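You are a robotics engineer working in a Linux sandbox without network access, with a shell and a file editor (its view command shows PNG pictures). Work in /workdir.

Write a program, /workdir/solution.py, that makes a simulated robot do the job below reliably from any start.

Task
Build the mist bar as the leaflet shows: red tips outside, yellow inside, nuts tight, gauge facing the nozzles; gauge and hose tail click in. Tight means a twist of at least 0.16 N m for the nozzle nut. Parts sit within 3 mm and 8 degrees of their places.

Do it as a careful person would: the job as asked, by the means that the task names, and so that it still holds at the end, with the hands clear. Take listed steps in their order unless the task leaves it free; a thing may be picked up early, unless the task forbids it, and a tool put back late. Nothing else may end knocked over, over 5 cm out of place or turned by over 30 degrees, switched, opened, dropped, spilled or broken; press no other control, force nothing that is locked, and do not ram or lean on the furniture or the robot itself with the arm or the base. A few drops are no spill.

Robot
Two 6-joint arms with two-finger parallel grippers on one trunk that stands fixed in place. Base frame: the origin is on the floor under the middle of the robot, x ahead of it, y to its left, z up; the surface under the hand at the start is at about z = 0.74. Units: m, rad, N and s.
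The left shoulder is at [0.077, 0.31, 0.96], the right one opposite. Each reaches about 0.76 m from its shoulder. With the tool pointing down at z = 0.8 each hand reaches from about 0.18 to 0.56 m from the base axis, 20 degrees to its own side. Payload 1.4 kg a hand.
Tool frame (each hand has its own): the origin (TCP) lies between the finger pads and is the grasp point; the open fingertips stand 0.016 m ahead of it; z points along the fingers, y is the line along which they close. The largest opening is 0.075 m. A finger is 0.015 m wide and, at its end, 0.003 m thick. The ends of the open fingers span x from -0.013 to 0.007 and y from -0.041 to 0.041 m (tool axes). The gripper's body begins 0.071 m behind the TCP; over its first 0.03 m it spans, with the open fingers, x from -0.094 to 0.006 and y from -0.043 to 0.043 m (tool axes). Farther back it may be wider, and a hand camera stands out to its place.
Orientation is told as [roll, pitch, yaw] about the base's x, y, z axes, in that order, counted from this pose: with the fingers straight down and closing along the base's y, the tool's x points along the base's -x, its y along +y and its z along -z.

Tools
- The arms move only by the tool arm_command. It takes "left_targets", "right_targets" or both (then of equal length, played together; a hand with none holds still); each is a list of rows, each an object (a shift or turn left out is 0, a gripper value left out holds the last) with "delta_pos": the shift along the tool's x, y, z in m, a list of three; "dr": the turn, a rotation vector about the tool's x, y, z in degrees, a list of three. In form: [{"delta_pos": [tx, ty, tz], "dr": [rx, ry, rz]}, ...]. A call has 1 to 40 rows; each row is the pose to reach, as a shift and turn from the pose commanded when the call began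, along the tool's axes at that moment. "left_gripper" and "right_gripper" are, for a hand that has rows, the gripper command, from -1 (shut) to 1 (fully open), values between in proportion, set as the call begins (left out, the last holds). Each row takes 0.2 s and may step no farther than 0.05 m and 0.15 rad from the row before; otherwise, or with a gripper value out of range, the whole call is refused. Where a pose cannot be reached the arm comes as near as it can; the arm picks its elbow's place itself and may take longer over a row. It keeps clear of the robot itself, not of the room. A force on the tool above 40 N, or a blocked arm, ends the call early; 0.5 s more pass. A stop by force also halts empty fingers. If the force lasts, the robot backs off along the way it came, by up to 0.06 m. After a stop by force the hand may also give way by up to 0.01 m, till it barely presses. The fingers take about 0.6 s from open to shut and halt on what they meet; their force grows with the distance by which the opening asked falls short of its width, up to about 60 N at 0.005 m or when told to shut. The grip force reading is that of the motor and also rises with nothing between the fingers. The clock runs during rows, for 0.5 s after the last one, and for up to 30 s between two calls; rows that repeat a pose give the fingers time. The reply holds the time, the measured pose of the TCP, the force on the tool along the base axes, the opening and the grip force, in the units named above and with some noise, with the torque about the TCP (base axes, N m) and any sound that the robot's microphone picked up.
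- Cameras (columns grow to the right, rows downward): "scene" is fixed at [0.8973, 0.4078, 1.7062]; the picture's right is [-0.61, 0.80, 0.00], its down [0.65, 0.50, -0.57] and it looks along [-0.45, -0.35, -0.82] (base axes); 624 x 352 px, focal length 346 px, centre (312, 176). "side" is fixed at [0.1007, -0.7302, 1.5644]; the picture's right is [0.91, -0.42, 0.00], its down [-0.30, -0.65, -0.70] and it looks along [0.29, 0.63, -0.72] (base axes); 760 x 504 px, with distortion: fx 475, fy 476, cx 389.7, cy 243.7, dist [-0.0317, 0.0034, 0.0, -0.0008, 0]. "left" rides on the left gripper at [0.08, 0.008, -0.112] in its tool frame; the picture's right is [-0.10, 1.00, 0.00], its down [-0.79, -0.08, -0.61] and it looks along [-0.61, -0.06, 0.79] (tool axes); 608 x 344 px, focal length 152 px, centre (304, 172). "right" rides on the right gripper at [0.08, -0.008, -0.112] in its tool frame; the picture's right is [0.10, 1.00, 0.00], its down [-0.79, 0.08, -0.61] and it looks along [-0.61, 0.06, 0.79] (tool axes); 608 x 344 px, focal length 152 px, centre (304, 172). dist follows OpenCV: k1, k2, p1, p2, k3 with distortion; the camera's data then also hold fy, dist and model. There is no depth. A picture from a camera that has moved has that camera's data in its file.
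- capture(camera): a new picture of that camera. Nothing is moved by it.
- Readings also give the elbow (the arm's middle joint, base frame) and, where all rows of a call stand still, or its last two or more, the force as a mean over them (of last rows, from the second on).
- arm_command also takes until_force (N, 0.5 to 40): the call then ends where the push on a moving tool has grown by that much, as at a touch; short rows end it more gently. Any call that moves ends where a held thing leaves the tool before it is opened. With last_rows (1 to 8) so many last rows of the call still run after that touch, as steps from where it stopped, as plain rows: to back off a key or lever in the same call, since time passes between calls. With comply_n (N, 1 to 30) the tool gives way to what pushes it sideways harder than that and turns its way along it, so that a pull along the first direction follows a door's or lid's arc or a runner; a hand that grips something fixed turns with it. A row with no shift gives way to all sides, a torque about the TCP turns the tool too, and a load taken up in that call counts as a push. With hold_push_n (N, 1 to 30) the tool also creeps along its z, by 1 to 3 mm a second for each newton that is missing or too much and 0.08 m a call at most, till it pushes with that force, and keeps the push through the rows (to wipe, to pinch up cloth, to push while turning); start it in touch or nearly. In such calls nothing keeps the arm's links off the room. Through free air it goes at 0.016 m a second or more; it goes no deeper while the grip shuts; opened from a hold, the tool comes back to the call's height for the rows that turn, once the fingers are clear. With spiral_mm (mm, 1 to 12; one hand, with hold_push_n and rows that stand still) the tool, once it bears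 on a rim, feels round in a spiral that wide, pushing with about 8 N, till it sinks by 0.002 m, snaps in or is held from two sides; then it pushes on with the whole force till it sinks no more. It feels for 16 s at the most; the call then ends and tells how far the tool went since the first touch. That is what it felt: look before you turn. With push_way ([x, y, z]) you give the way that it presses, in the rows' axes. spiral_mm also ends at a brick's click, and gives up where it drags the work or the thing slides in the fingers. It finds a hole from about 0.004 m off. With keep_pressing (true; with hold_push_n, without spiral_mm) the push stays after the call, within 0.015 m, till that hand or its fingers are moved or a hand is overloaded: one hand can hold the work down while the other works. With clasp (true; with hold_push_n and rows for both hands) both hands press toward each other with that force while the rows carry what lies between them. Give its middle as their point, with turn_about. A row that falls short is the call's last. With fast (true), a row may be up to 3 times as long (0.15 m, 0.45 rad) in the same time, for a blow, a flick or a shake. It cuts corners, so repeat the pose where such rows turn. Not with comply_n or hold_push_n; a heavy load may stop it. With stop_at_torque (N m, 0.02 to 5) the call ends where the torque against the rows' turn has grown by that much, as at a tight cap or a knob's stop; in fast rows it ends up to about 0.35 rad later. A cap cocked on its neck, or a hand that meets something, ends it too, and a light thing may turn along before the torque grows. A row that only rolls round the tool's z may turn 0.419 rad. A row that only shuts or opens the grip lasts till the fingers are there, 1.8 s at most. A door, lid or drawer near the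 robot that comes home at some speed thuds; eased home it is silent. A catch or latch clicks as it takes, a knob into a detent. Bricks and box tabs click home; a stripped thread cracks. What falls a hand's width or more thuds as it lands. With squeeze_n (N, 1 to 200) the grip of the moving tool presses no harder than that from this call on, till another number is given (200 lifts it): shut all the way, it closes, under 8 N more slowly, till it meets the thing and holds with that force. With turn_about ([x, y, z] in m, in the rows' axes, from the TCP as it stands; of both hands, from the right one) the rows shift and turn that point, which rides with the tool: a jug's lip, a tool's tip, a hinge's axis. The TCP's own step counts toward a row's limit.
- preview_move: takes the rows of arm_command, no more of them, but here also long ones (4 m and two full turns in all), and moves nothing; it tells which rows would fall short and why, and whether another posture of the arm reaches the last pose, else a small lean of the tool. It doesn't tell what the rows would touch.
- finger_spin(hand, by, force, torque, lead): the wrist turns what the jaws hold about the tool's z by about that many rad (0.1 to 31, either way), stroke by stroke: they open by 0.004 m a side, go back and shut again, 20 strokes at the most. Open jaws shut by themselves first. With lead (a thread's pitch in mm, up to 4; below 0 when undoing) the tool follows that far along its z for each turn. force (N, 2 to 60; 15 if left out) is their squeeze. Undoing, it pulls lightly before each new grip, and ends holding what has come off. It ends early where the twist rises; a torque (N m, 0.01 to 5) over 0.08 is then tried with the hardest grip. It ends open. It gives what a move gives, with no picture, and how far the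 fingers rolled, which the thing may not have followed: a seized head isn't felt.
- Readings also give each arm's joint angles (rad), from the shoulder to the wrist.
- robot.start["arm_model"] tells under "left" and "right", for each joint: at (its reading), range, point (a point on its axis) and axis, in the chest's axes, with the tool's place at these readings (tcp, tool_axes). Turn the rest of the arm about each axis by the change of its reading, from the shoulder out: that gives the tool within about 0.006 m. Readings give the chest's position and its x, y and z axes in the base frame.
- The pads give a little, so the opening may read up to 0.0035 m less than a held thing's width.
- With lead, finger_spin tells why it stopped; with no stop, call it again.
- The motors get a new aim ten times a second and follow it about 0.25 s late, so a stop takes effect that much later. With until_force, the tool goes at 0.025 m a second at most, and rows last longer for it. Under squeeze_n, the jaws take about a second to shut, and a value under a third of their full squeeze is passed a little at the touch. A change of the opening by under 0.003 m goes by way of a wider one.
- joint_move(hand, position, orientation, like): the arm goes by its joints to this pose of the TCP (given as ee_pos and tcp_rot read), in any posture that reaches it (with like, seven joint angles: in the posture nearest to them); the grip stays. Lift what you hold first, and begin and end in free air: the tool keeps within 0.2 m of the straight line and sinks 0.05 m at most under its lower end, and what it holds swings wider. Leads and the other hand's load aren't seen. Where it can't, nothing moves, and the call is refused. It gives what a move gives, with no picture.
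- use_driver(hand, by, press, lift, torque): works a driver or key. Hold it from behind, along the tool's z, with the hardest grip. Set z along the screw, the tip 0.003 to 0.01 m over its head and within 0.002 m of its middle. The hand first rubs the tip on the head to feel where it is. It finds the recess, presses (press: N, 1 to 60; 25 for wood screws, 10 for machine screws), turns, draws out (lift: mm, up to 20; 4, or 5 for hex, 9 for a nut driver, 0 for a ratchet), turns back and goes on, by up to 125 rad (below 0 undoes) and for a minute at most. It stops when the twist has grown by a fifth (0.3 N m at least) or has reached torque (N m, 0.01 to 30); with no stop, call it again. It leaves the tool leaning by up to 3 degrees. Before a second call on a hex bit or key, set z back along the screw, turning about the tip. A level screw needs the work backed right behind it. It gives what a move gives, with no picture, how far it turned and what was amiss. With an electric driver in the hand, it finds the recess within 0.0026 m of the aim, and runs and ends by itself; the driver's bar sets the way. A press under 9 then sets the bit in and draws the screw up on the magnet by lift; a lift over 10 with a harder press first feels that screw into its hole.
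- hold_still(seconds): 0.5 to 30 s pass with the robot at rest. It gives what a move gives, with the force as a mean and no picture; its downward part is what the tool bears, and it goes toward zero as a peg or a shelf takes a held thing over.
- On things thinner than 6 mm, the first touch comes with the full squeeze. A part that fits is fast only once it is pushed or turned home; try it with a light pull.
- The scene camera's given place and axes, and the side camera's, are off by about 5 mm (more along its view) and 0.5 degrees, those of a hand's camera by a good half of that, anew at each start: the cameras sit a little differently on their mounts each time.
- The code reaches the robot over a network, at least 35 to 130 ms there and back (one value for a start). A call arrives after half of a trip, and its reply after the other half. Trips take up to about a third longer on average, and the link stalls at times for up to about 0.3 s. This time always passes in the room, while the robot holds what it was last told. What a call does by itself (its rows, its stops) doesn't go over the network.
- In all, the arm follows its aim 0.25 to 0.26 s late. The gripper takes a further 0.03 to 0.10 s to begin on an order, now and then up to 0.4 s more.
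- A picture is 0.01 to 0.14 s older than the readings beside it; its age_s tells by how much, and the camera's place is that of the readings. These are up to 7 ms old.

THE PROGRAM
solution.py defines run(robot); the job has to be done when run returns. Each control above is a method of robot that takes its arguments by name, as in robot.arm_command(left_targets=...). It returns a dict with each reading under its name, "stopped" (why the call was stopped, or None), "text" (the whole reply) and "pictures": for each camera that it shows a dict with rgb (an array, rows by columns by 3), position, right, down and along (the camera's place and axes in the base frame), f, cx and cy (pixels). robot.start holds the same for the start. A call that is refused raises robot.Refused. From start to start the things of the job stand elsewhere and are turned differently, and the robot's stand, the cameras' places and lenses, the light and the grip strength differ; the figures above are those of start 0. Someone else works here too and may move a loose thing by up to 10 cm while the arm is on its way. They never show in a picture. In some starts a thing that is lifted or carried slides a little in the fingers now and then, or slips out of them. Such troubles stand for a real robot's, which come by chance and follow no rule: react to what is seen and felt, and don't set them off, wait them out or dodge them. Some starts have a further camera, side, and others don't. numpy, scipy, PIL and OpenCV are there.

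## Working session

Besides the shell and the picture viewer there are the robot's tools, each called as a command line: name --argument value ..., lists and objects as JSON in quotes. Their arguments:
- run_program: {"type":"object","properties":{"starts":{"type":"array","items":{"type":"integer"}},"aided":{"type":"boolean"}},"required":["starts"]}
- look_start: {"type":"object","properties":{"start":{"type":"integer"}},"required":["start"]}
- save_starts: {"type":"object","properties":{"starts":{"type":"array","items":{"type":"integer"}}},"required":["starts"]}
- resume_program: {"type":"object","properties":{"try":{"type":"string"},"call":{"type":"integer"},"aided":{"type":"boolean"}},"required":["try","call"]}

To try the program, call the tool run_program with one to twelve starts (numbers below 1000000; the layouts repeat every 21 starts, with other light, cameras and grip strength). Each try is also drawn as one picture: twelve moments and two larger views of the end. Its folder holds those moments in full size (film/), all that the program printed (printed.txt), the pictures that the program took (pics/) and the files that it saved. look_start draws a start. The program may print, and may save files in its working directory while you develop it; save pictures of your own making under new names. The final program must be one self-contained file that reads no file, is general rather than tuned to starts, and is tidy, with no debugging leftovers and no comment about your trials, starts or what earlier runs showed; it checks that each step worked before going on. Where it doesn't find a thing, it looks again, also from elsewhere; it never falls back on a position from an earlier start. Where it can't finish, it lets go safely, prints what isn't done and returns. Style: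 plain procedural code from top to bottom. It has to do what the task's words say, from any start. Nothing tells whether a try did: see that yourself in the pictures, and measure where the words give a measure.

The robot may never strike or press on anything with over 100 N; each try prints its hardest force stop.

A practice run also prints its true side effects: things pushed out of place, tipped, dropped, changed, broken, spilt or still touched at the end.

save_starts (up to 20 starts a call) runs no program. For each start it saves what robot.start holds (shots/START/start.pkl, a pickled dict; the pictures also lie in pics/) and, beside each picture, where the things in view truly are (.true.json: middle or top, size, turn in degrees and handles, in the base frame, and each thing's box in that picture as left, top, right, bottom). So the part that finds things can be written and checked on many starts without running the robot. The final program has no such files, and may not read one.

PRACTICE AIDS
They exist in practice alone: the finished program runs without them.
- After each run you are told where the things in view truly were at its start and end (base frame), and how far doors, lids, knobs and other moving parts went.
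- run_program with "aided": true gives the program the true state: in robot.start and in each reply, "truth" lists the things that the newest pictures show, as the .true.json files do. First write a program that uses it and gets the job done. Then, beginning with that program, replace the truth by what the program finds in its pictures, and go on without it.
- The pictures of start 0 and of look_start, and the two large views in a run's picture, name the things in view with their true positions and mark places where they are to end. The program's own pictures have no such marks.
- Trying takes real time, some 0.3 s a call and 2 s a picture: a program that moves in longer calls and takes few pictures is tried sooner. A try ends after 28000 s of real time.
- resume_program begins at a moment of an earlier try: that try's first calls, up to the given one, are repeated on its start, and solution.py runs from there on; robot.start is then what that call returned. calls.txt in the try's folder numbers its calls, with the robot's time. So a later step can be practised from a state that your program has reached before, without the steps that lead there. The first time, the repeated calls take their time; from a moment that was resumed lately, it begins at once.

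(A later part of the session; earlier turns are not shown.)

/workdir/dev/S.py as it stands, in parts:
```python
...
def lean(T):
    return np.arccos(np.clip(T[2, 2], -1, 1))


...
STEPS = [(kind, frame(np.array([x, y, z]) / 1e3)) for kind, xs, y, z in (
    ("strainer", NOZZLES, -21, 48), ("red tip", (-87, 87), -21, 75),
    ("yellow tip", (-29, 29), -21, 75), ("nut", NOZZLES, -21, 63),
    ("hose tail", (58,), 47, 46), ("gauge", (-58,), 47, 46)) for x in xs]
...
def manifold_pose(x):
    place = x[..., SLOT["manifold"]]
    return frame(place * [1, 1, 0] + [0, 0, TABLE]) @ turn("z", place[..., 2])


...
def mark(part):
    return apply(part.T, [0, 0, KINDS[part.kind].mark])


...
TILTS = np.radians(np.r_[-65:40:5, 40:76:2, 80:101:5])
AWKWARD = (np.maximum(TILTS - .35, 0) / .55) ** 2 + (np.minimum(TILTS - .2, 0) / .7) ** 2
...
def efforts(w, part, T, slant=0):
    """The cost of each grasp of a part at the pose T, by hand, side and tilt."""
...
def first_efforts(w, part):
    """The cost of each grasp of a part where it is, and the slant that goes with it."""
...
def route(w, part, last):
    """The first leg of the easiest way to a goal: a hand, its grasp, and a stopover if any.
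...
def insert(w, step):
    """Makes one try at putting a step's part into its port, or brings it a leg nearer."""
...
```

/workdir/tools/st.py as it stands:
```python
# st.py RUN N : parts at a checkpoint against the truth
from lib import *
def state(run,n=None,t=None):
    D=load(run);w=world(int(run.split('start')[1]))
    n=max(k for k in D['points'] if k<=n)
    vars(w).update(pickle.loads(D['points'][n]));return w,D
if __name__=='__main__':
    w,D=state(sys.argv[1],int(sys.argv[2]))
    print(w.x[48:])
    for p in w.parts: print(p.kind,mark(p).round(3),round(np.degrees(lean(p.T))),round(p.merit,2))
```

run_program --starts '[38,39,40,26,30,58,125,54,42,45]' --aided true

```text
start 38: the program ran to its end; ended at 1827 s after 917 calls; force stops 0; side effects: none; picture: runs/028_start38/film.png
truly, at the start (base frame, m): mist bar manifold middle [0.463, -0.219, 0.775], turned 161.0 degrees; nozzle strainer middle [0.534, -0.038, 0.763], turned -42.0 degrees; red spray tip middle [0.348, 0.183, 0.749], turned -130.0 degrees; nozzle strainer middle [0.345, -0.085, 0.755], turned -5.0 degrees; yellow spray tip middle [0.425, -0.064, 0.749], turned 149.0 degrees; nozzle strainer middle [0.686, 0.028, 0.755], turned -137.0 degrees; yellow spray tip middle [0.37, 0.273, 0.749], turned -133.0 degrees; nozzle strainer middle [0.505, 0.086, 0.763], turned 126.0 degrees; red spray tip middle [0.625, 0.176, 0.757], turned 161.0 degrees; nozzle nut middle [0.434, -0.375, 0.759], turned -39.0 degrees; nozzle nut middle [0.356, -0.573, 0.751], turned -15.0 degrees; nozzle nut middle [0.605, -0.555, 0.759], turned -134.0 degrees; nozzle nut middle [0.559, -0.383, 0.759], turned -28.0 degrees; pressure gauge middle [0.583, 0.011, 0.787], turned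 -92.0 degrees; hose tail middle [0.331, -0.421, 0.768], turned 137.0 degrees; white parts board middle [0.507, 0.085, 0.75], turned -90.0 degrees
truly, at the end (base frame, m): mist bar manifold middle [0.461, -0.219, 0.775], turned 161.0 degrees; nozzle strainer middle [0.495, -0.209, 0.804], turned -67.0 degrees; red spray tip middle [0.386, -0.171, 0.824], turned 170.0 degrees; yellow spray tip middle [0.495, -0.209, 0.824], turned 123.0 degrees; nozzle strainer middle [0.44, -0.19, 0.804], turned 166.0 degrees; yellow spray tip middle [0.44, -0.19, 0.824], turned 155.0 degrees; nozzle strainer middle [0.385, -0.171, 0.804], turned 90.0 degrees; red spray tip middle [0.55, -0.228, 0.824], turned 165.0 degrees; nozzle nut middle [0.386, -0.171, 0.814], turned -10.0 degrees; nozzle nut middle [0.495, -0.209, 0.814], turned 50.0 degrees; nozzle nut middle [0.55, -0.228, 0.814], turned -103.0 degrees; nozzle nut middle [0.441, -0.19, 0.814], turned -65.0 degrees; pressure gauge middle [0.501, -0.283, 0.826], turned 161.0 degrees; hose tail middle [0.391, -0.245, 0.814], turned -174.0 degrees; white fittings board middle [0.538, -0.49, 0.749], turned -89.0 degrees
fitted 14
sim 1827 s, real 1696 s, cpu 188 s, 226 views, 290 MB

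start 39: the program ran to its end; ended at 1375 s after 536 calls; force stops 0; side effects: none; picture: runs/028_start39/film.png
truly, at the start (base frame, m): mist bar manifold middle [0.528, 0.125, 0.775], turned 89.0 degrees; nozzle strainer middle [0.405, 0.196, 0.755], turned -95.0 degrees; red spray tip middle [0.617, 0.352, 0.747], turned 107.0 degrees; nozzle strainer middle [0.634, 0.542, 0.755], turned 49.0 degrees; yellow spray tip middle [0.291, 0.533, 0.749], turned 51.0 degrees; nozzle strainer middle [0.492, 0.397, 0.763], turned 134.0 degrees; yellow spray tip middle [0.642, 0.399, 0.749], turned 32.0 degrees; nozzle strainer middle [0.403, 0.248, 0.755], turned 78.0 degrees; red spray tip middle [0.499, 0.637, 0.749], turned -86.0 degrees; nozzle nut middle [0.295, -0.164, 0.751], turned -169.0 degrees; nozzle nut middle [0.328, 0.074, 0.751], turned -1.0 degrees; nozzle nut middle [0.568, -0.093, 0.759], turned 98.0 degrees; nozzle nut middle [0.469, -0.29, 0.759], turned 149.0 degrees; pressure gauge middle [0.344, 0.309, 0.787], turned -77.0 degrees; hose tail middle [0.331, 0.189, 0.768], turned 10.0 degrees; white parts board middle [0.457, 0.435, 0.75], turned -90.0 degrees
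truly, at the end (base frame, m): mist bar manifold middle [0.528, 0.125, 0.775], turned 89.0 degrees; red spray tip middle [0.617, 0.352, 0.747], turned 107.0 degrees; nozzle strainer middle [0.55, 0.212, 0.804], turned 18.0 degrees; yellow spray tip middle [0.291, 0.533, 0.749], turned 51.0 degrees; nozzle strainer middle [0.549, 0.154, 0.804], turned 103.0 degrees; yellow spray tip middle [0.642, 0.399, 0.749], turned 32.0 degrees; nozzle strainer middle [0.549, 0.096, 0.804], turned 70.0 degrees; red spray tip middle [0.549, 0.037, 0.824], turned -154.0 degrees; nozzle nut middle [0.295, -0.164, 0.751], turned -169.0 degrees; nozzle nut middle [0.328, 0.074, 0.751], turned -1.0 degrees; nozzle nut middle [0.568, -0.093, 0.759], turned 98.0 degrees; nozzle nut middle [0.469, -0.29, 0.759], turned 149.0 degrees; pressure gauge middle [0.344, 0.309, 0.787], turned -77.0 degrees; hose tail middle [0.331, 0.189, 0.768], turned 10.0 degrees; white parts board middle [0.457, 0.435, 0.75], turned -90.0 degrees; white fittings board middle [0.482, -0.164, 0.749], turned -91.0 degrees
Not done: red tip, yellow tip, yellow tip, nut, nut, nut, nut, hose tail, gauge
fitted 5
sim 1375 s, real 1359 s, cpu 332 s, 230 views, 272 MB

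start 40: the program ran to its end; ended at 1819 s after 853 calls; force stops 0; side effects: none; picture: runs/028_start40/film.png
truly, at the start (base frame, m): mist bar manifold middle [0.524, 0.103, 0.775], turned -91.0 degrees; nozzle strainer middle [0.341, 0.252, 0.755], turned 83.0 degrees; red spray tip middle [0.58, 0.479, 0.757], turned 117.0 degrees; nozzle strainer middle [0.681, 0.372, 0.755], turned 133.0 degrees; yellow spray tip middle [0.455, 0.458, 0.757], turned 48.0 degrees; nozzle strainer middle [0.54, 0.612, 0.755], turned -133.0 degrees; yellow spray tip middle [0.461, 0.341, 0.757], turned 54.0 degrees; nozzle strainer middle [0.451, 0.563, 0.755], turned -158.0 degrees; red spray tip middle [0.367, 0.114, 0.749], turned -165.0 degrees; nozzle nut middle [0.563, -0.363, 0.751], turned 149.0 degrees; nozzle nut middle [0.473, -0.198, 0.759], turned -42.0 degrees; nozzle nut middle [0.644, 0.027, 0.751], turned -102.0 degrees; nozzle nut middle [0.61, -0.233, 0.759], turned -116.0 degrees; pressure gauge middle [0.403, 0.299, 0.787], turned -74.0 degrees; hose tail middle [0.418, 0.215, 0.768], turned 24.0 degrees; white parts board middle [0.507, 0.385, 0.75], turned -90.0 degrees
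truly, at the end (base frame, m): mist bar manifold middle [0.523, 0.102, 0.775], turned -90.0 degrees; nozzle strainer middle [0.501, 0.015, 0.804], turned 44.0 degrees; red spray tip middle [0.503, 0.189, 0.824], turned 86.0 degrees; nozzle strainer middle [0.501, 0.073, 0.804], turned 110.0 degrees; yellow spray tip middle [0.502, 0.131, 0.824], turned 10.0 degrees; nozzle strainer middle [0.503, 0.189, 0.804], turned -177.0 degrees; yellow spray tip middle [0.501, 0.073, 0.824], turned 15.0 degrees; nozzle strainer middle [0.503, 0.131, 0.804], turned 149.0 degrees; red spray tip middle [0.501, 0.015, 0.824], turned -167.0 degrees; nozzle nut middle [0.501, 0.015, 0.814], turned -179.0 degrees; nozzle nut middle [0.502, 0.131, 0.814], turned 18.0 degrees; nozzle nut middle [0.503, 0.189, 0.814], turned -116.0 degrees; nozzle nut middle [0.502, 0.073, 0.814], turned -71.0 degrees; pressure gauge middle [0.57, 0.159, 0.826], turned -91.0 degrees; hose tail middle [0.569, 0.043, 0.814], turned 1.0 degrees; white parts board middle [0.507, 0.385, 0.75], turned -90.0 degrees
fitted 14
sim 1818 s, real 1681 s, cpu 170 s, 209 views, 261 MB

start 26: the program ran to its end; ended at 1884 s after 910 calls; force stops 0; side effects: none; picture: runs/028_start26/film.png
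truly, at the start (base frame, m): mist bar manifold middle [0.582, 0.082, 0.775], turned -94.0 degrees; nozzle strainer middle [0.488, 0.464, 0.763], turned -176.0 degrees; red spray tip middle [0.379, 0.434, 0.757], turned 102.0 degrees; nozzle strainer middle [0.448, 0.184, 0.755], turned 79.0 degrees; yellow spray tip middle [0.514, 0.361, 0.757], turned 95.0 degrees; nozzle strainer middle [0.443, 0.22, 0.755], turned -177.0 degrees; yellow spray tip middle [0.544, 0.445, 0.757], turned -144.0 degrees; nozzle strainer middle [0.621, 0.277, 0.763], turned -147.0 degrees; red spray tip middle [0.406, 0.574, 0.749], turned -13.0 degrees; nozzle nut middle [0.578, -0.108, 0.759], turned -23.0 degrees; nozzle nut middle [0.482, -0.298, 0.759], turned -79.0 degrees; nozzle nut middle [0.425, 0.134, 0.751], turned 33.0 degrees; nozzle nut middle [0.539, -0.329, 0.759], turned -175.0 degrees; pressure gauge middle [0.381, 0.2, 0.779], turned -144.0 degrees; hose tail middle [0.318, -0.134, 0.752], turned -84.0 degrees; white parts board middle [0.507, 0.385, 0.75], turned -90.0 degrees
truly, at the end (base frame, m): mist bar manifold middle [0.58, 0.081, 0.775], turned -93.0 degrees; nozzle strainer middle [0.565, 0.169, 0.804], turned 148.0 degrees; red spray tip middle [0.554, -0.005, 0.824], turned 55.0 degrees; nozzle strainer middle [0.554, -0.005, 0.804], turned 91.0 degrees; yellow spray tip middle [0.558, 0.053, 0.824], turned 62.0 degrees; nozzle strainer middle [0.558, 0.053, 0.804], turned 157.0 degrees; yellow spray tip middle [0.561, 0.11, 0.824], turned 179.0 degrees; nozzle strainer middle [0.561, 0.11, 0.803], turned -156.0 degrees; red spray tip middle [0.565, 0.168, 0.824], turned -69.0 degrees; nozzle nut middle [0.561, 0.111, 0.814], turned -90.0 degrees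; nozzle nut middle [0.558, 0.053, 0.814], turned -30.0 degrees; nozzle nut middle [0.564, 0.169, 0.814], turned 53.0 degrees; nozzle nut middle [0.554, -0.005, 0.814], turned -147.0 degrees; pressure gauge middle [0.631, 0.136, 0.826], turned -92.0 degrees; hose tail middle [0.624, 0.02, 0.814], turned 38.0 degrees; white parts board middle [0.507, 0.385, 0.75], turned -90.0 degrees
fitted 14
sim 1884 s, real 1750 s, cpu 194 s, 215 views, 261 MB

start 30: the program ran to its end; ended at 1854 s after 958 calls; force stops 0; side effects: none; picture: runs/028_start30/film.png
truly, at the start (base frame, m): mist bar manifold middle [0.395, -0.21, 0.775], turned 87.0 degrees; nozzle strainer middle [0.291, 0.258, 0.755], turned -126.0 degrees; red spray tip middle [0.552, 0.063, 0.749], turned -75.0 degrees; nozzle strainer middle [0.461, 0.218, 0.747], turned 1.0 degrees; yellow spray tip middle [0.568, -0.094, 0.749], turned 146.0 degrees; nozzle strainer middle [0.504, 0.031, 0.763], turned 57.0 degrees; yellow spray tip middle [0.54, -0.184, 0.749], turned -87.0 degrees; nozzle strainer middle [0.283, -0.152, 0.755], turned 46.0 degrees; red spray tip middle [0.444, 0.163, 0.757], turned 148.0 degrees; nozzle nut middle [0.504, -0.27, 0.751], turned 25.0 degrees; nozzle nut middle [0.268, -0.243, 0.751], turned -160.0 degrees; nozzle nut middle [0.387, -0.393, 0.759], turned 164.0 degrees; nozzle nut middle [0.3, -0.628, 0.759], turned -39.0 degrees; pressure gauge middle [0.388, 0.28, 0.779], turned -76.0 degrees; hose tail middle [0.411, -0.587, 0.776], turned -174.0 degrees; white fittings board middle [0.399, -0.522, 0.749], turned -72.0 degrees
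truly, at the end (base frame, m): mist bar manifold middle [0.393, -0.21, 0.775], turned 87.0 degrees; red spray tip middle [0.409, -0.297, 0.824], turned -117.0 degrees; nozzle strainer middle [0.415, -0.182, 0.804], turned 116.0 degrees; yellow spray tip middle [0.415, -0.182, 0.824], turned 127.0 degrees; nozzle strainer middle [0.412, -0.24, 0.804], turned 25.0 degrees; yellow spray tip middle [0.412, -0.24, 0.824], turned -90.0 degrees; red spray tip middle [0.418, -0.124, 0.824], turned 108.0 degrees; nozzle nut middle [0.416, -0.182, 0.814], turned 56.0 degrees; nozzle nut middle [0.419, -0.124, 0.814], turned 166.0 degrees; nozzle nut middle [0.413, -0.24, 0.814], turned 154.0 degrees; nozzle nut middle [0.41, -0.298, 0.814], turned 9.0 degrees; pressure gauge middle [0.343, -0.265, 0.826], turned 86.0 degrees; hose tail middle [0.349, -0.149, 0.814], turned -102.0 degrees; white fittings board middle [0.399, -0.522, 0.749], turned -72.0 degrees
fitted 14
sim 1854 s, real 1693 s, cpu 176 s, 223 views, 261 MB

start 58: the program ran to its end; ended at 1341 s after 724 calls; force stops 0; side effects: none; picture: runs/028_start58/film.png
truly, at the start (base frame, m): mist bar manifold middle [0.519, -0.106, 0.775], turned 89.0 degrees; nozzle strainer middle [0.694, 0.221, 0.755], turned 18.0 degrees; red spray tip middle [0.399, 0.17, 0.757], turned 103.0 degrees; nozzle strainer middle [0.611, 0.245, 0.763], turned 138.0 degrees; yellow spray tip middle [0.757, 0.126, 0.749], turned 23.0 degrees; nozzle strainer middle [0.35, -0.119, 0.755], turned 175.0 degrees; yellow spray tip middle [0.337, 0.198, 0.749], turned -76.0 degrees; nozzle strainer middle [0.744, 0.18, 0.755], turned -74.0 degrees; red spray tip middle [0.534, 0.111, 0.757], turned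 30.0 degrees; nozzle nut middle [0.539, -0.313, 0.759], turned 92.0 degrees; nozzle nut middle [0.418, -0.244, 0.755], turned -176.0 degrees; nozzle nut middle [0.414, -0.548, 0.751], turned 137.0 degrees; nozzle nut middle [0.49, -0.303, 0.759], turned -165.0 degrees; pressure gauge middle [0.599, 0.065, 0.787], turned 128.0 degrees; hose tail middle [0.34, -0.322, 0.768], turned 147.0 degrees; white fittings board middle [0.522, -0.387, 0.749], turned -91.0 degrees
truly, at the end (base frame, m): mist bar manifold middle [0.519, -0.106, 0.775], turned 89.0 degrees; nozzle strainer middle [0.54, -0.077, 0.804], turned -20.0 degrees; red spray tip middle [0.542, -0.019, 0.824], turned 86.0 degrees; nozzle strainer middle [0.542, -0.019, 0.804], turned 115.0 degrees; yellow spray tip middle [0.378, -0.136, 0.748], turned -18.0 degrees; nozzle strainer middle [0.538, -0.193, 0.804], turned 144.0 degrees; yellow spray tip middle [0.337, 0.198, 0.749], turned -76.0 degrees; nozzle strainer middle [0.54, -0.135, 0.804], turned -131.0 degrees; red spray tip middle [0.538, -0.193, 0.824], turned 6.0 degrees; nozzle nut middle [0.539, -0.313, 0.759], turned 92.0 degrees; nozzle nut middle [0.418, -0.244, 0.755], turned -176.0 degrees; nozzle nut middle [0.414, -0.548, 0.751], turned 137.0 degrees; nozzle nut middle [0.49, -0.303, 0.759], turned -165.0 degrees; pressure gauge middle [0.659, 0.36, 0.78], turned 180.0 degrees; hose tail middle [0.34, -0.322, 0.768], turned 147.0 degrees; white parts board middle [0.507, 0.185, 0.75], turned -90.0 degrees
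TIMEOUT
fitted 6
sim 1341 s, real 1236 s, cpu 194 s, 213 views, 285 MB

start 125: the program ran to its end; ended at 2006 s after 991 calls; force stops 0; side effects: none; picture: runs/028_start125/film.png
truly, at the start (base frame, m): mist bar manifold middle [0.517, 0.138, 0.775], turned 87.0 degrees; nozzle strainer middle [0.497, 0.3, 0.755], turned -130.0 degrees; red spray tip middle [0.392, 0.406, 0.749], turned 173.0 degrees; nozzle strainer middle [0.399, 0.179, 0.755], turned 142.0 degrees; yellow spray tip middle [0.796, 0.43, 0.749], turned 124.0 degrees; nozzle strainer middle [0.414, 0.23, 0.755], turned 84.0 degrees; yellow spray tip middle [0.644, 0.316, 0.757], turned 37.0 degrees; nozzle strainer middle [0.406, 0.27, 0.755], turned -32.0 degrees; red spray tip middle [0.549, 0.62, 0.749], turned 61.0 degrees; nozzle nut middle [0.542, -0.253, 0.759], turned -103.0 degrees; nozzle nut middle [0.388, 0.118, 0.751], turned -154.0 degrees; nozzle nut middle [0.522, -0.151, 0.759], turned 118.0 degrees; nozzle nut middle [0.43, -0.115, 0.759], turned 65.0 degrees; pressure gauge middle [0.473, 0.621, 0.779], turned -170.0 degrees; hose tail middle [0.611, -0.224, 0.776], turned -5.0 degrees; white fittings board middle [0.549, -0.171, 0.749], turned -96.0 degrees
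truly, at the end (base frame, m): mist bar manifold middle [0.516, 0.138, 0.775], turned 87.0 degrees; nozzle strainer middle [0.542, 0.224, 0.804], turned -141.0 degrees; red spray tip middle [0.532, 0.051, 0.824], turned 122.0 degrees; nozzle strainer middle [0.532, 0.051, 0.804], turned 129.0 degrees; yellow spray tip middle [0.538, 0.166, 0.824], turned 62.0 degrees; nozzle strainer middle [0.535, 0.108, 0.804], turned 65.0 degrees; yellow spray tip middle [0.535, 0.108, 0.824], turned 9.0 degrees; nozzle strainer middle [0.538, 0.166, 0.804], turned 42.0 degrees; red spray tip middle [0.542, 0.224, 0.824], turned 28.0 degrees; nozzle nut middle [0.532, 0.05, 0.814], turned -123.0 degrees; nozzle nut middle [0.542, 0.224, 0.814], turned -158.0 degrees; nozzle nut middle [0.536, 0.108, 0.814], turned 166.0 degrees; nozzle nut middle [0.539, 0.166, 0.814], turned 123.0 degrees; pressure gauge middle [0.466, 0.083, 0.826], turned 86.0 degrees; hose tail middle [0.473, 0.199, 0.814], turned 37.0 degrees; white parts board middle [0.557, 0.435, 0.75], turned -90.0 degrees
fitted 14
sim 2006 s, real 1893 s, cpu 214 s, 256 views, 261 MB

start 54: the program ran to its end; ended at 2011 s after 1093 calls; force stops 0; side effects: none; picture: runs/028_start54/film.png
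truly, at the start (base frame, m): mist bar manifold middle [0.589, -0.008, 0.775], turned 6.0 degrees; nozzle strainer middle [0.495, 0.358, 0.763], turned -31.0 degrees; red spray tip middle [0.485, 0.433, 0.749], turned -70.0 degrees; nozzle strainer middle [0.705, 0.185, 0.755], turned -66.0 degrees; yellow spray tip middle [0.394, 0.107, 0.749], turned -76.0 degrees; nozzle strainer middle [0.601, 0.112, 0.763], turned -47.0 degrees; yellow spray tip middle [0.537, 0.34, 0.757], turned 92.0 degrees; nozzle strainer middle [0.587, 0.294, 0.763], turned -157.0 degrees; red spray tip middle [0.491, -0.144, 0.749], turned 49.0 degrees; nozzle nut middle [0.428, -0.029, 0.751], turned 176.0 degrees; nozzle nut middle [0.562, -0.304, 0.759], turned 127.0 degrees; nozzle nut middle [0.403, -0.324, 0.751], turned -83.0 degrees; nozzle nut middle [0.518, -0.551, 0.751], turned -178.0 degrees; pressure gauge middle [0.789, 0.249, 0.779], turned -25.0 degrees; hose tail middle [0.423, -0.142, 0.768], turned 37.0 degrees; white fittings board middle [0.585, -0.315, 0.749], turned -90.0 degrees
truly, at the end (base frame, m): mist bar manifold middle [0.589, -0.01, 0.775], turned 6.0 degrees; nozzle strainer middle [0.677, -0.021, 0.804], turned -69.0 degrees; red spray tip middle [0.677, -0.021, 0.824], turned -103.0 degrees; nozzle strainer middle [0.562, -0.034, 0.804], turned -78.0 degrees; yellow spray tip middle [0.562, -0.034, 0.824], turned -85.0 degrees; nozzle strainer middle [0.505, -0.04, 0.804], turned -69.0 degrees; yellow spray tip middle [0.619, -0.028, 0.824], turned 84.0 degrees; nozzle strainer middle [0.619, -0.028, 0.804], turned 177.0 degrees; red spray tip middle [0.505, -0.04, 0.824], turned 82.0 degrees; nozzle nut middle [0.678, -0.021, 0.814], turned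 101.0 degrees; nozzle nut middle [0.62, -0.028, 0.814], turned 141.0 degrees; nozzle nut middle [0.562, -0.034, 0.814], turned -49.0 degrees; nozzle nut middle [0.505, -0.041, 0.814], turned -116.0 degrees; pressure gauge middle [0.526, 0.03, 0.826], turned 6.0 degrees; hose tail middle [0.641, 0.043, 0.814], turned 81.0 degrees; white fittings board middle [0.585, -0.315, 0.749], turned -90.0 degrees
fitted 14
sim 2011 s, real 1763 s, cpu 170 s, 227 views, 260 MB

start 42: the program ran to its end; ended at 1955 s after 1046 calls; force stops 0; side effects: none; picture: runs/028_start42/film.png
truly, at the start (base frame, m): mist bar manifold middle [0.515, -0.003, 0.775], turned -89.0 degrees; nozzle strainer middle [0.389, 0.36, 0.763], turned 25.0 degrees; red spray tip middle [0.577, 0.3, 0.757], turned 30.0 degrees; nozzle strainer middle [0.445, 0.447, 0.755], turned -31.0 degrees; yellow spray tip middle [0.685, 0.311, 0.749], turned 150.0 degrees; nozzle strainer middle [0.644, 0.028, 0.755], turned 170.0 degrees; yellow spray tip middle [0.383, 0.085, 0.749], turned -127.0 degrees; nozzle strainer middle [0.647, -0.08, 0.755], turned 105.0 degrees; red spray tip middle [0.351, 0.352, 0.749], turned -7.0 degrees; nozzle nut middle [0.443, -0.507, 0.751], turned -22.0 degrees; nozzle nut middle [0.364, -0.11, 0.751], turned -134.0 degrees; nozzle nut middle [0.454, -0.357, 0.759], turned -179.0 degrees; nozzle nut middle [0.517, -0.158, 0.756], turned -148.0 degrees; pressure gauge middle [0.631, 0.211, 0.787], turned -133.0 degrees; hose tail middle [0.344, -0.245, 0.768], turned 63.0 degrees; white fittings board middle [0.507, -0.295, 0.749], turned -90.0 degrees
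truly, at the end (base frame, m): mist bar manifold middle [0.514, -0.004, 0.775], turned -89.0 degrees; nozzle strainer middle [0.493, 0.025, 0.804], turned -22.0 degrees; red spray tip middle [0.494, -0.091, 0.824], turned 31.0 degrees; nozzle strainer middle [0.493, 0.083, 0.803], turned -76.0 degrees; yellow spray tip middle [0.493, 0.024, 0.824], turned 121.0 degrees; nozzle strainer middle [0.494, -0.09, 0.804], turned 142.0 degrees; yellow spray tip middle [0.494, -0.033, 0.824], turned -132.0 degrees; nozzle strainer middle [0.493, -0.033, 0.804], turned 120.0 degrees; red spray tip middle [0.492, 0.083, 0.824], turned -45.0 degrees; nozzle nut middle [0.494, -0.091, 0.814], turned 34.0 degrees; nozzle nut middle [0.492, 0.083, 0.814], turned 140.0 degrees; nozzle nut middle [0.493, -0.033, 0.814], turned -163.0 degrees; nozzle nut middle [0.493, 0.025, 0.814], turned 139.0 degrees; pressure gauge middle [0.56, 0.055, 0.826], turned -90.0 degrees; hose tail middle [0.561, -0.061, 0.814], turned 71.0 degrees; white parts board middle [0.507, 0.285, 0.75], turned -90.0 degrees
fitted 14
sim 1955 s, real 1777 s, cpu 178 s, 239 views, 261 MB

start 45: the program ran to its end; ended at 1855 s after 918 calls; force stops 0; side effects: none; picture: runs/028_start45/film.png
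truly, at the start (base frame, m): mist bar manifold middle [0.518, 0.088, 0.775], turned -90.0 degrees; nozzle strainer middle [0.621, 0.11, 0.755], turned -16.0 degrees; red spray tip middle [0.38, 0.053, 0.749], turned 19.0 degrees; nozzle strainer middle [0.437, 0.27, 0.763], turned 160.0 degrees; yellow spray tip middle [0.356, 0.287, 0.747], turned -88.0 degrees; nozzle strainer middle [0.622, 0.053, 0.755], turned 54.0 degrees; yellow spray tip middle [0.504, 0.309, 0.757], turned 169.0 degrees; nozzle strainer middle [0.338, 0.267, 0.755], turned -109.0 degrees; red spray tip middle [0.604, 0.399, 0.757], turned -27.0 degrees; nozzle nut middle [0.513, -0.143, 0.759], turned 18.0 degrees; nozzle nut middle [0.555, -0.276, 0.759], turned -103.0 degrees; nozzle nut middle [0.404, -0.343, 0.751], turned -174.0 degrees; nozzle nut middle [0.362, -0.257, 0.751], turned -92.0 degrees; pressure gauge middle [0.632, 0.293, 0.787], turned -38.0 degrees; hose tail middle [0.477, -0.405, 0.768], turned -151.0 degrees; white parts board middle [0.507, 0.385, 0.75], turned -90.0 degrees
truly, at the end (base frame, m): mist bar manifold middle [0.516, 0.087, 0.775], turned -90.0 degrees; nozzle strainer middle [0.495, 0.058, 0.804], turned -24.0 degrees; red spray tip middle [0.495, 0.0, 0.824], turned 19.0 degrees; nozzle strainer middle [0.496, 0.174, 0.804], turned 153.0 degrees; yellow spray tip middle [0.495, 0.058, 0.824], turned 159.0 degrees; nozzle strainer middle [0.495, 0.0, 0.804], turned 0.0 degrees; yellow spray tip middle [0.496, 0.116, 0.824], turned 149.0 degrees; nozzle strainer middle [0.496, 0.116, 0.804], turned -39.0 degrees; red spray tip middle [0.496, 0.174, 0.824], turned -94.0 degrees; nozzle nut middle [0.495, 0.174, 0.814], turned 43.0 degrees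; nozzle nut middle [0.495, 0.058, 0.814], turned -54.0 degrees; nozzle nut middle [0.495, 0.0, 0.814], turned -144.0 degrees; nozzle nut middle [0.495, 0.116, 0.814], turned 6.0 degrees; pressure gauge middle [0.563, 0.145, 0.826], turned -90.0 degrees; hose tail middle [0.563, 0.029, 0.814], turned -83.0 degrees; white parts board middle [0.507, 0.385, 0.75], turned -90.0 degrees
fitted 14
sim 1854 s, real 1694 s, cpu 201 s, 228 views, 260 MB
```

```bash
cd /workdir; W=150 tools/g 028_start39 600 1400 "STEP|route|locate|gap|NOT|GONE|LOST|BLOCK|drag|!|REFUSED|TIGHT|parts" | head -40; echo; W=150 tools/g 028_start58 620 1400 "STEP|route|locate|gap|NOT|GONE|LOST|BLOCK|drag|!|REFUSED|TIGHT|set down|SLID" | head -120
```

```text
 613 STEP 4 red tip call 258
 624 locate red tip 1.54 0.71 0.87 100 err [-0.1 -0.2 2.6] tilt 103 yaw 107.0
 624 NOT TAKEN red tip [0.612 0.3528 0.7496] True
 624 STEP 4 red tip call 262
 633 locate red tip 1.55 0.71 0.88 100 err [1. 0. 1.3] tilt 103 yaw 107.0
 633 NOT TAKEN red tip [0.6132 0.3533 0.7483] True
 633 STEP 4 red tip call 266
 633 route red tip left tilt 25 cost 0.1 0.2 slant 0.0 
 646 locate red tip 1.43 0.59 0.85 1 err [1.8 1.2 1.8] tilt 0 yaw -86.0
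 646 route red tip left tilt 25 cost 0.0 0.2 slant 0.0 
 658 gap 0.0108 0.011 [0.5 1.3 16.2]
 688 STEP 5 red tip call 298
 700 locate red tip 1.55 0.71 0.88 104 err [2.9 1.2 -0.3] tilt 103 yaw 107.0
 700 NOT TAKEN red tip [0.6149 0.3535 0.7467] True
 775 parts 9 h1.3@0.326,0.190/0 n1.6@0.562,-0.093/0 n1.6@0.323,0.076/0 y1.5@0.638,0.400/0 n1.5@0.289,-0.163/0 n1.5@0.463,-0.289/1 y1.5@0.288,0.536/0 g
 775 STEP 5 red tip call 338
 818 locate red tip 1.56 0.71 0.90 102 err [1.5 -0.2 1.3] tilt 103 yaw 107.0
 818 NOT TAKEN red tip [0.6138 0.3527 0.7483] True
 818 STEP 5 red tip call 342
 827 locate red tip 1.56 0.71 0.89 101 err [1.7 -0.4 1.] tilt 103 yaw 107.0
 827 NOT TAKEN red tip [0.6139 0.3525 0.748] True
 827 STEP 5 red tip call 346
 838 locate red tip 1.59 0.76 0.87 101 err [1.1 0.3 1.3] tilt 103 yaw 107.0
 838 NOT TAKEN red tip [0.6133 0.3533 0.7483] True
 912 parts 9 h1.3@0.326,0.190/0 n1.7@0.563,-0.093/0 n1.6@0.463,-0.289/0 n1.6@0.290,-0.163/0 n1.5@0.323,0.076/0 y1.5@0.288,0.536/0 y1.5@0.638,0.400/0 g
 912 STEP 5 red tip call 386
 912 route red tip left tilt -5 cost 0.9 1.9 slant 0.0 
 955 locate red tip 1.59 0.74 0.89 100 err [1. -0.5 1.6] tilt 103 yaw 107.0
 955 NOT TAKEN red tip [0.6135 0.3523 0.7486] True
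 955 STEP 5 red tip call 390
 966 locate red tip 1.55 0.71 0.88 101 err [0.2 0. 2.3] tilt 103 yaw 107.0
 966 NOT TAKEN red tip [0.6128 0.3523 0.7493] True
 966 STEP 5 red tip call 394
 977 locate red tip 1.56 0.71 0.89 100 err [0.7 0.5 1.7] tilt 103 yaw 107.0
 977 NOT TAKEN red tip [0.6133 0.3528 0.7487] True
1053 parts 9 h1.3@0.327,0.189/1 n1.6@0.464,-0.289/0 y1.6@0.287,0.536/0 n1.6@0.289,-0.162/0 n1.6@0.323,0.076/0 n1.5@0.562,-0.093/0 y1.5@0.639,0.400/0 g
1053 STEP 5 red tip call 434
1091 locate red tip 1.54 0.70 0.88 101 err [0.8 -0.2 1.7] tilt 103 yaw 107.0
1091 NOT TAKEN red tip [0.6135 0.3522 0.7487] True
1091 STEP 5 red tip call 438

 640 STEP 6 yellow tip call 295
 651 locate yellow tip 1.42 0.61 0.81 0 err [0.6 -0.1 0.9] tilt 0 yaw 23.0
 651 NOT TAKEN yellow tip [0.7573 0.1299 0.7499] True
 651 route gauge left tilt 64 cost 0.2 0.4 slant 0.0 
 664 locate gauge 1.47 0.61 0.86 1 err [0.7 0.6 1.3] tilt 0 yaw 128.0
 664 route gauge left tilt 66 cost 0.3 0.4 slant 0.0 
 683 gap 0.0218 0.0216 [-0.2 -0.8 56.5]
 694 locate yellow tip 1.38 0.59 0.78 1 err [0.2 -0.9 1.4] tilt 0 yaw 23.0
 694 drag 0 2.9 [-0.15 1.12 0.6 0.12]
 717 dragged 113 err [28.1 -10.3 0.] tilt 0 yaw 21.0
 730 locate yellow tip 1.52 0.67 0.85 0 err [0.6 -0.4 1.5] tilt 0 yaw 19.0
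 746 set down err [-1.9 0.9 -0.5] tilt 0 yaw 180.0
 746 STEP 6 yellow tip call 350
 746 route yellow tip left tilt 52 cost 2.8 4.0 slant 0.0 
 756 locate yellow tip 1.52 0.67 0.86 0 err [0.2 -0.5 1.7] tilt 0 yaw 19.0
 756 route yellow tip left tilt 52 cost 2.4 3.6 slant 0.0 
 770 gap 0.0109 0.011 [-1.1 -0.5 15.6]
 803 NOT SEATED
 812 locate yellow tip 1.07 0.43 0.68 97 err [-3.8 -2.7 0.6] tilt 0 yaw -35.0
 816 locate yellow tip 1.07 0.44 0.69 33 err [0.2 -1. -2.5] tilt 0 yaw -35.0
 816 STEP 6 yellow tip call 391
 816 route yellow tip right tilt 42 cost 1.1 1.7 slant 0.0 
 842 locate yellow tip 1.09 0.46 0.69 180 err [-0.1 -1.1 -5.8] tilt 0 yaw -35.0
 846 locate yellow tip 0.94 0.43 0.56 179 err [0.4 -0.5 -7.4] tilt 0 yaw -35.0
 856 locate yellow tip 0.86 0.42 0.49 178 err [0. 0.1 -8.2] tilt 0 yaw -35.0
 860 locate yellow tip 0.97 0.46 0.57 178 err [-0. -0.2 -8.] tilt 0 yaw -35.0
 860 NOT TAKEN yellow tip [0.5402 -0.1307 0.816] True
 860 STEP 6 yellow tip call 403
 874 locate yellow tip 1.23 0.52 0.74 101 err [0.3 -0.6 -1.6] tilt 0 yaw -35.0
 874 NOT TAKEN yellow tip [0.5402 -0.1311 0.8224] True
 874 STEP 6 yellow tip call 407
 885 locate yellow tip 1.17 0.51 0.72 180 err [-0.2 -1.5 -6.4] tilt 0 yaw -35.0
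 885 NOT TAKEN yellow tip [0.5395 -0.1323 0.8176] True
 966 STEP 6 yellow tip call 448
 966 route yellow tip right tilt 20 cost 0.8 0.9 slant 0.0 
1010 locate yellow tip 1.15 0.51 0.71 35 err [-0.5 -0.1 -3.3] tilt 0 yaw -35.0
1010 route yellow tip right tilt 20 cost 0.3 0.3 slant 0.0 
1028 gap 0.0115 0.011 [0.3 0.1 17.6]
1036 held 0.22 0.40 0.33 [-1.3 -0. -0. -0.4] [-1.1 0.1 1.7 -530.8] 0.0096 SLID err [-6.1 -2.2 0.6] tilt 36 yaw -16.0
1120 held 0.55 0.65 0.83 [0.7 -0. 0. -2.8] [1.4 -0. 0.1 -72.5] 0.0093 SLID err [0. 0.9 -0.1] tilt 67 yaw -143.0
1186 set down err [-1.6 -10.9 1.] tilt 103 yaw -18.0
1186 STEP 6 yellow tip call 607
1186 route yellow tip right tilt 20 cost 0.0 0.1 slant 0.0 
1199 locate yellow tip 1.62 0.78 0.89 102 err [0.8 -1.1 -0.1] tilt 103 yaw -18.0
1199 route yellow tip right tilt 70 cost 3.4 6.1 slant 0.0 
1245 NOT TAKEN yellow tip [0.376 -0.1327 0.748] False
1245 STEP 6 yellow tip call 653
1245 route yellow tip right tilt 66 cost 4.8 7.0 slant 0.0 
1258 locate yellow tip 1.59 0.74 0.90 102 err [2.1 -0.1 -0.8] tilt 103 yaw -18.0
1258 route yellow tip right tilt 70 cost 5.8 8.5 slant 0.0 
1304 NOT TAKEN yellow tip [0.3759 -0.1326 0.7472] False
1304 STEP 6 yellow tip call 699
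1304 route yellow tip right tilt 30 cost 0.9 1.0 slant 0.0 
1322 locate yellow tip 1.59 0.71 0.89 1 err [0.1 -1.9 2.8] tilt 0 yaw -76.0
1322 route yellow tip right tilt 30 cost 0.9 1.0 slant 0.0 
```

```bash
cd /workdir; W=170 tools/g 028_start58 768 820 "." "nudge"; echo;  W=170 tools/g 028_start58 1199 1250 "." "zzz" | head -40; cat > /tmp/r.py <<'EOF'
import sys; sys.path.insert(0,'/workdir/tools')
from st import *
w,D=state('028_start39',346)
for p in w.parts: print(p.kind,mark(p).round(3),round(np.degrees(lean(p.T))))
p=[p for p in w.parts if p.kind=='red tip'][0]
print(p.T.round(2));print([ (b.T[:2,3].round(3),b.half) for b in w.boards])
f,s=first_efforts(w,p);print(f.min((1,2)), f[0].min(0).round(1))
seat=STEPS[5][1];last=efforts(w, p, manifold_pose(w.x) @ seat) + AWKWARD
print(last.min(1).round(1));print(np.degrees(TILTS).round())
print(route(w,p,last))
EOF
python /tmp/r.py
```

```text
 770 gap 0.0109 0.011 [-1.1 -0.5 15.6]
 770 held 0.69 0.68 0.80 [-0.7 0. 0. 0.1] [-0.7 -0.1 0.1 0.2] 0.0109 err [0.4 1.3 1.] tilt 0 yaw 19.0
 773 held 0.68 0.68 0.80 [-0.5 0. 0.1 2.3] [-0.4 0. 0.3 52.5] 0.0106 err [1.2 0.1 2.2] tilt 2 yaw 19.0
 773 bring cost 0.6
 779 held 0.68 0.64 0.74 [-0.4 -0.1 0.1 2.3] [-0.4 -0.1 0.2 73.5] 0.0106 err [0.2 0.7 -0.2] tilt 0 yaw -35.0
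 779 dip aim [0. -0.1 7.] foot [-0.8 0.2 13.7] TRUE [-0.6 0.4 14.] tilt 0 yaw -35.0
 784 push 2 [-0.2 0.2 -1.2] 
 785 push 3.5 [0.2 -0.2 -0.8] 
 785 held 0.60 0.62 0.66 [-0.5 -0.1 0.1 2.5] [-0.3 0. 0.2 81.8] 0.0106 err [-0.2 0.8 -1.] tilt 0 yaw -35.0
 785 foot 0 [-0.7 0.9 0.3] in 0.99 TRUE [0.4 0.4 -0.] tilt 0 yaw -35.0
 795 seated? 0.58 0.71 [1.5 2.1 -0.3 115. -70.3 -0.8] TRUE [0.4 0.4 -0.] tilt 0 yaw -35.0
 799 seated? 0.53 0.74 [0.6 1.8 -0.4 149.2 -59.1 -1.] TRUE [0.4 0.5 -0.] tilt 0 yaw -35.0
 803 seated? 0.53 0.77 [0.7 1.7 -0.4 146.2 -74.3 -0.6] TRUE [0.4 0.4 -0.] tilt 0 yaw -35.0
 803 NOT SEATED
 812 locate yellow tip 1.07 0.43 0.68 97 err [-3.8 -2.7 0.6] tilt 0 yaw -35.0
 816 locate yellow tip 1.07 0.44 0.69 33 err [0.2 -1. -2.5] tilt 0 yaw -35.0
 816 STEP 6 yellow tip call 391
 816 route yellow tip right tilt 42 cost 1.1 1.7 slant 0.0 

1199 locate yellow tip 1.62 0.78 0.89 102 err [0.8 -1.1 -0.1] tilt 103 yaw -18.0
1199 route yellow tip right tilt 70 cost 3.4 6.1 slant 0.0 
1207 refine yellow tip 0.70 0.73 [0.2 -0.9 0.2]
1207 refine yellow tip 0.66 0.77 [-1.1 -1.2 -0.1]
1207 take 0 [-4.2 -2.1 -24.2] err [-0.2 -2.6 0.6] tilt 103 yaw -18.0
1210 refine yellow tip 0.67 0.77 [-0.7 1.4 -0.1]
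1210 take 1 [-1.3 0.7 -2.6] err [-0.5 -1.2 0.5] tilt 103 yaw -18.0
1218 nudge 8 [0.1 1.4 -3.2] [6.4 8.5 8.5]
1218 refine yellow tip 0.68 0.77 [0.3 0.3 -0.2]
1218 take 2 [-1.4 0.8 -3.5] err [0.1 -1. 0.3] tilt 103 yaw -18.0
1226 nudge 8 [-0.3 0.5 -2.6] [6.4 8.5 1.9]
1226 refine yellow tip 0.69 0.78 [-0.5 -0.4 -0.1]
1226 take 3 [-2.7 -0.5 -3.] err [-0.1 -1.4 0.2] tilt 103 yaw -18.0
1234 nudge 8 [-0.7 0. -2.5] [8.5 7. 0.3]
1234 refine yellow tip 0.70 0.78 [-0.2 -0. -0.2]
1234 take 4 [-2.8 -0.6 -3.] err [-0.1 -1.4 0.1] tilt 103 yaw -18.0
1242 nudge 8 [-0.6 -0. -2.6] [8.5 7. 2.1]
1242 refine yellow tip 0.69 0.78 [-0.3 0.1 -0.1]
1242 take 5 [-2.8 -0.7 -3.1] err [-0.1 -1.2 -0.] tilt 103 yaw -18.0
1245 NOT TAKEN yellow tip [0.376 -0.1327 0.748] False
1245 STEP 6 yellow tip call 653
1245 route yellow tip right tilt 66 cost 4.8 7.0 slant 0.0 
hose tail [0.326 0.19  0.762] 1
nut [ 0.562 -0.093  0.76 ] 0
nut [0.323 0.076 0.751] 1
yellow tip [0.638 0.4   0.749] 0
nut [ 0.289 -0.163  0.75 ] 0
nut [ 0.463 -0.289  0.762] 1
yellow tip [0.288 0.536 0.748] 0
gauge [0.341 0.312 0.762] 0
red tip [0.614 0.352 0.748] 101
[[ 0.02  0.19  0.98  0.61]
 [ 1.   -0.   -0.02  0.35]
 [-0.    0.98 -0.19  0.75]
 [ 0.    0.    0.    1.  ]]
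[(array([0.454, 0.439]), array([0.128, 0.133, 0.004])), (array([ 0.476, -0.163]), array([0.128, 0.133, 0.004]))]
[inf inf] [inf inf inf inf inf inf inf inf inf inf inf inf inf inf inf inf inf inf inf inf inf inf inf inf inf inf inf inf inf inf inf inf inf inf inf inf inf inf inf inf inf inf inf inf]
[[4.5 4.  3.5 3.1 2.8 2.4 2.1 1.8 1.6 1.4 1.2 1.1 1.  1.  0.9 0.2 0.1 0.1 0.1 0.2 0.3 0.5 0.6 0.7 0.8 0.9 1.  1.1 1.3 1.4 1.5 1.7 1.9 2.  2.2 2.4 2.7 2.9 3.2 4.3 inf inf inf inf]
 [inf inf inf inf inf inf inf inf inf inf inf inf inf inf inf inf inf inf inf inf inf inf inf inf inf inf inf inf inf 2.8 2.1 2.  2.1 2.3 2.4 2.7 2.9 3.1 3.3 4.3 inf inf inf inf]]
[-65. -60. -55. -50. -45. -40. -35. -30. -25. -20. -15. -10.  -5.   0.   5.  10.  15.  20.  25.  30.  35.  40.  42.  44.  46.  48.  50.  52.  54.  56.  58.  60.  62.  64.  66.  68.  70.
  72.  74.  80.  85.  90.  95. 100.]
None
```

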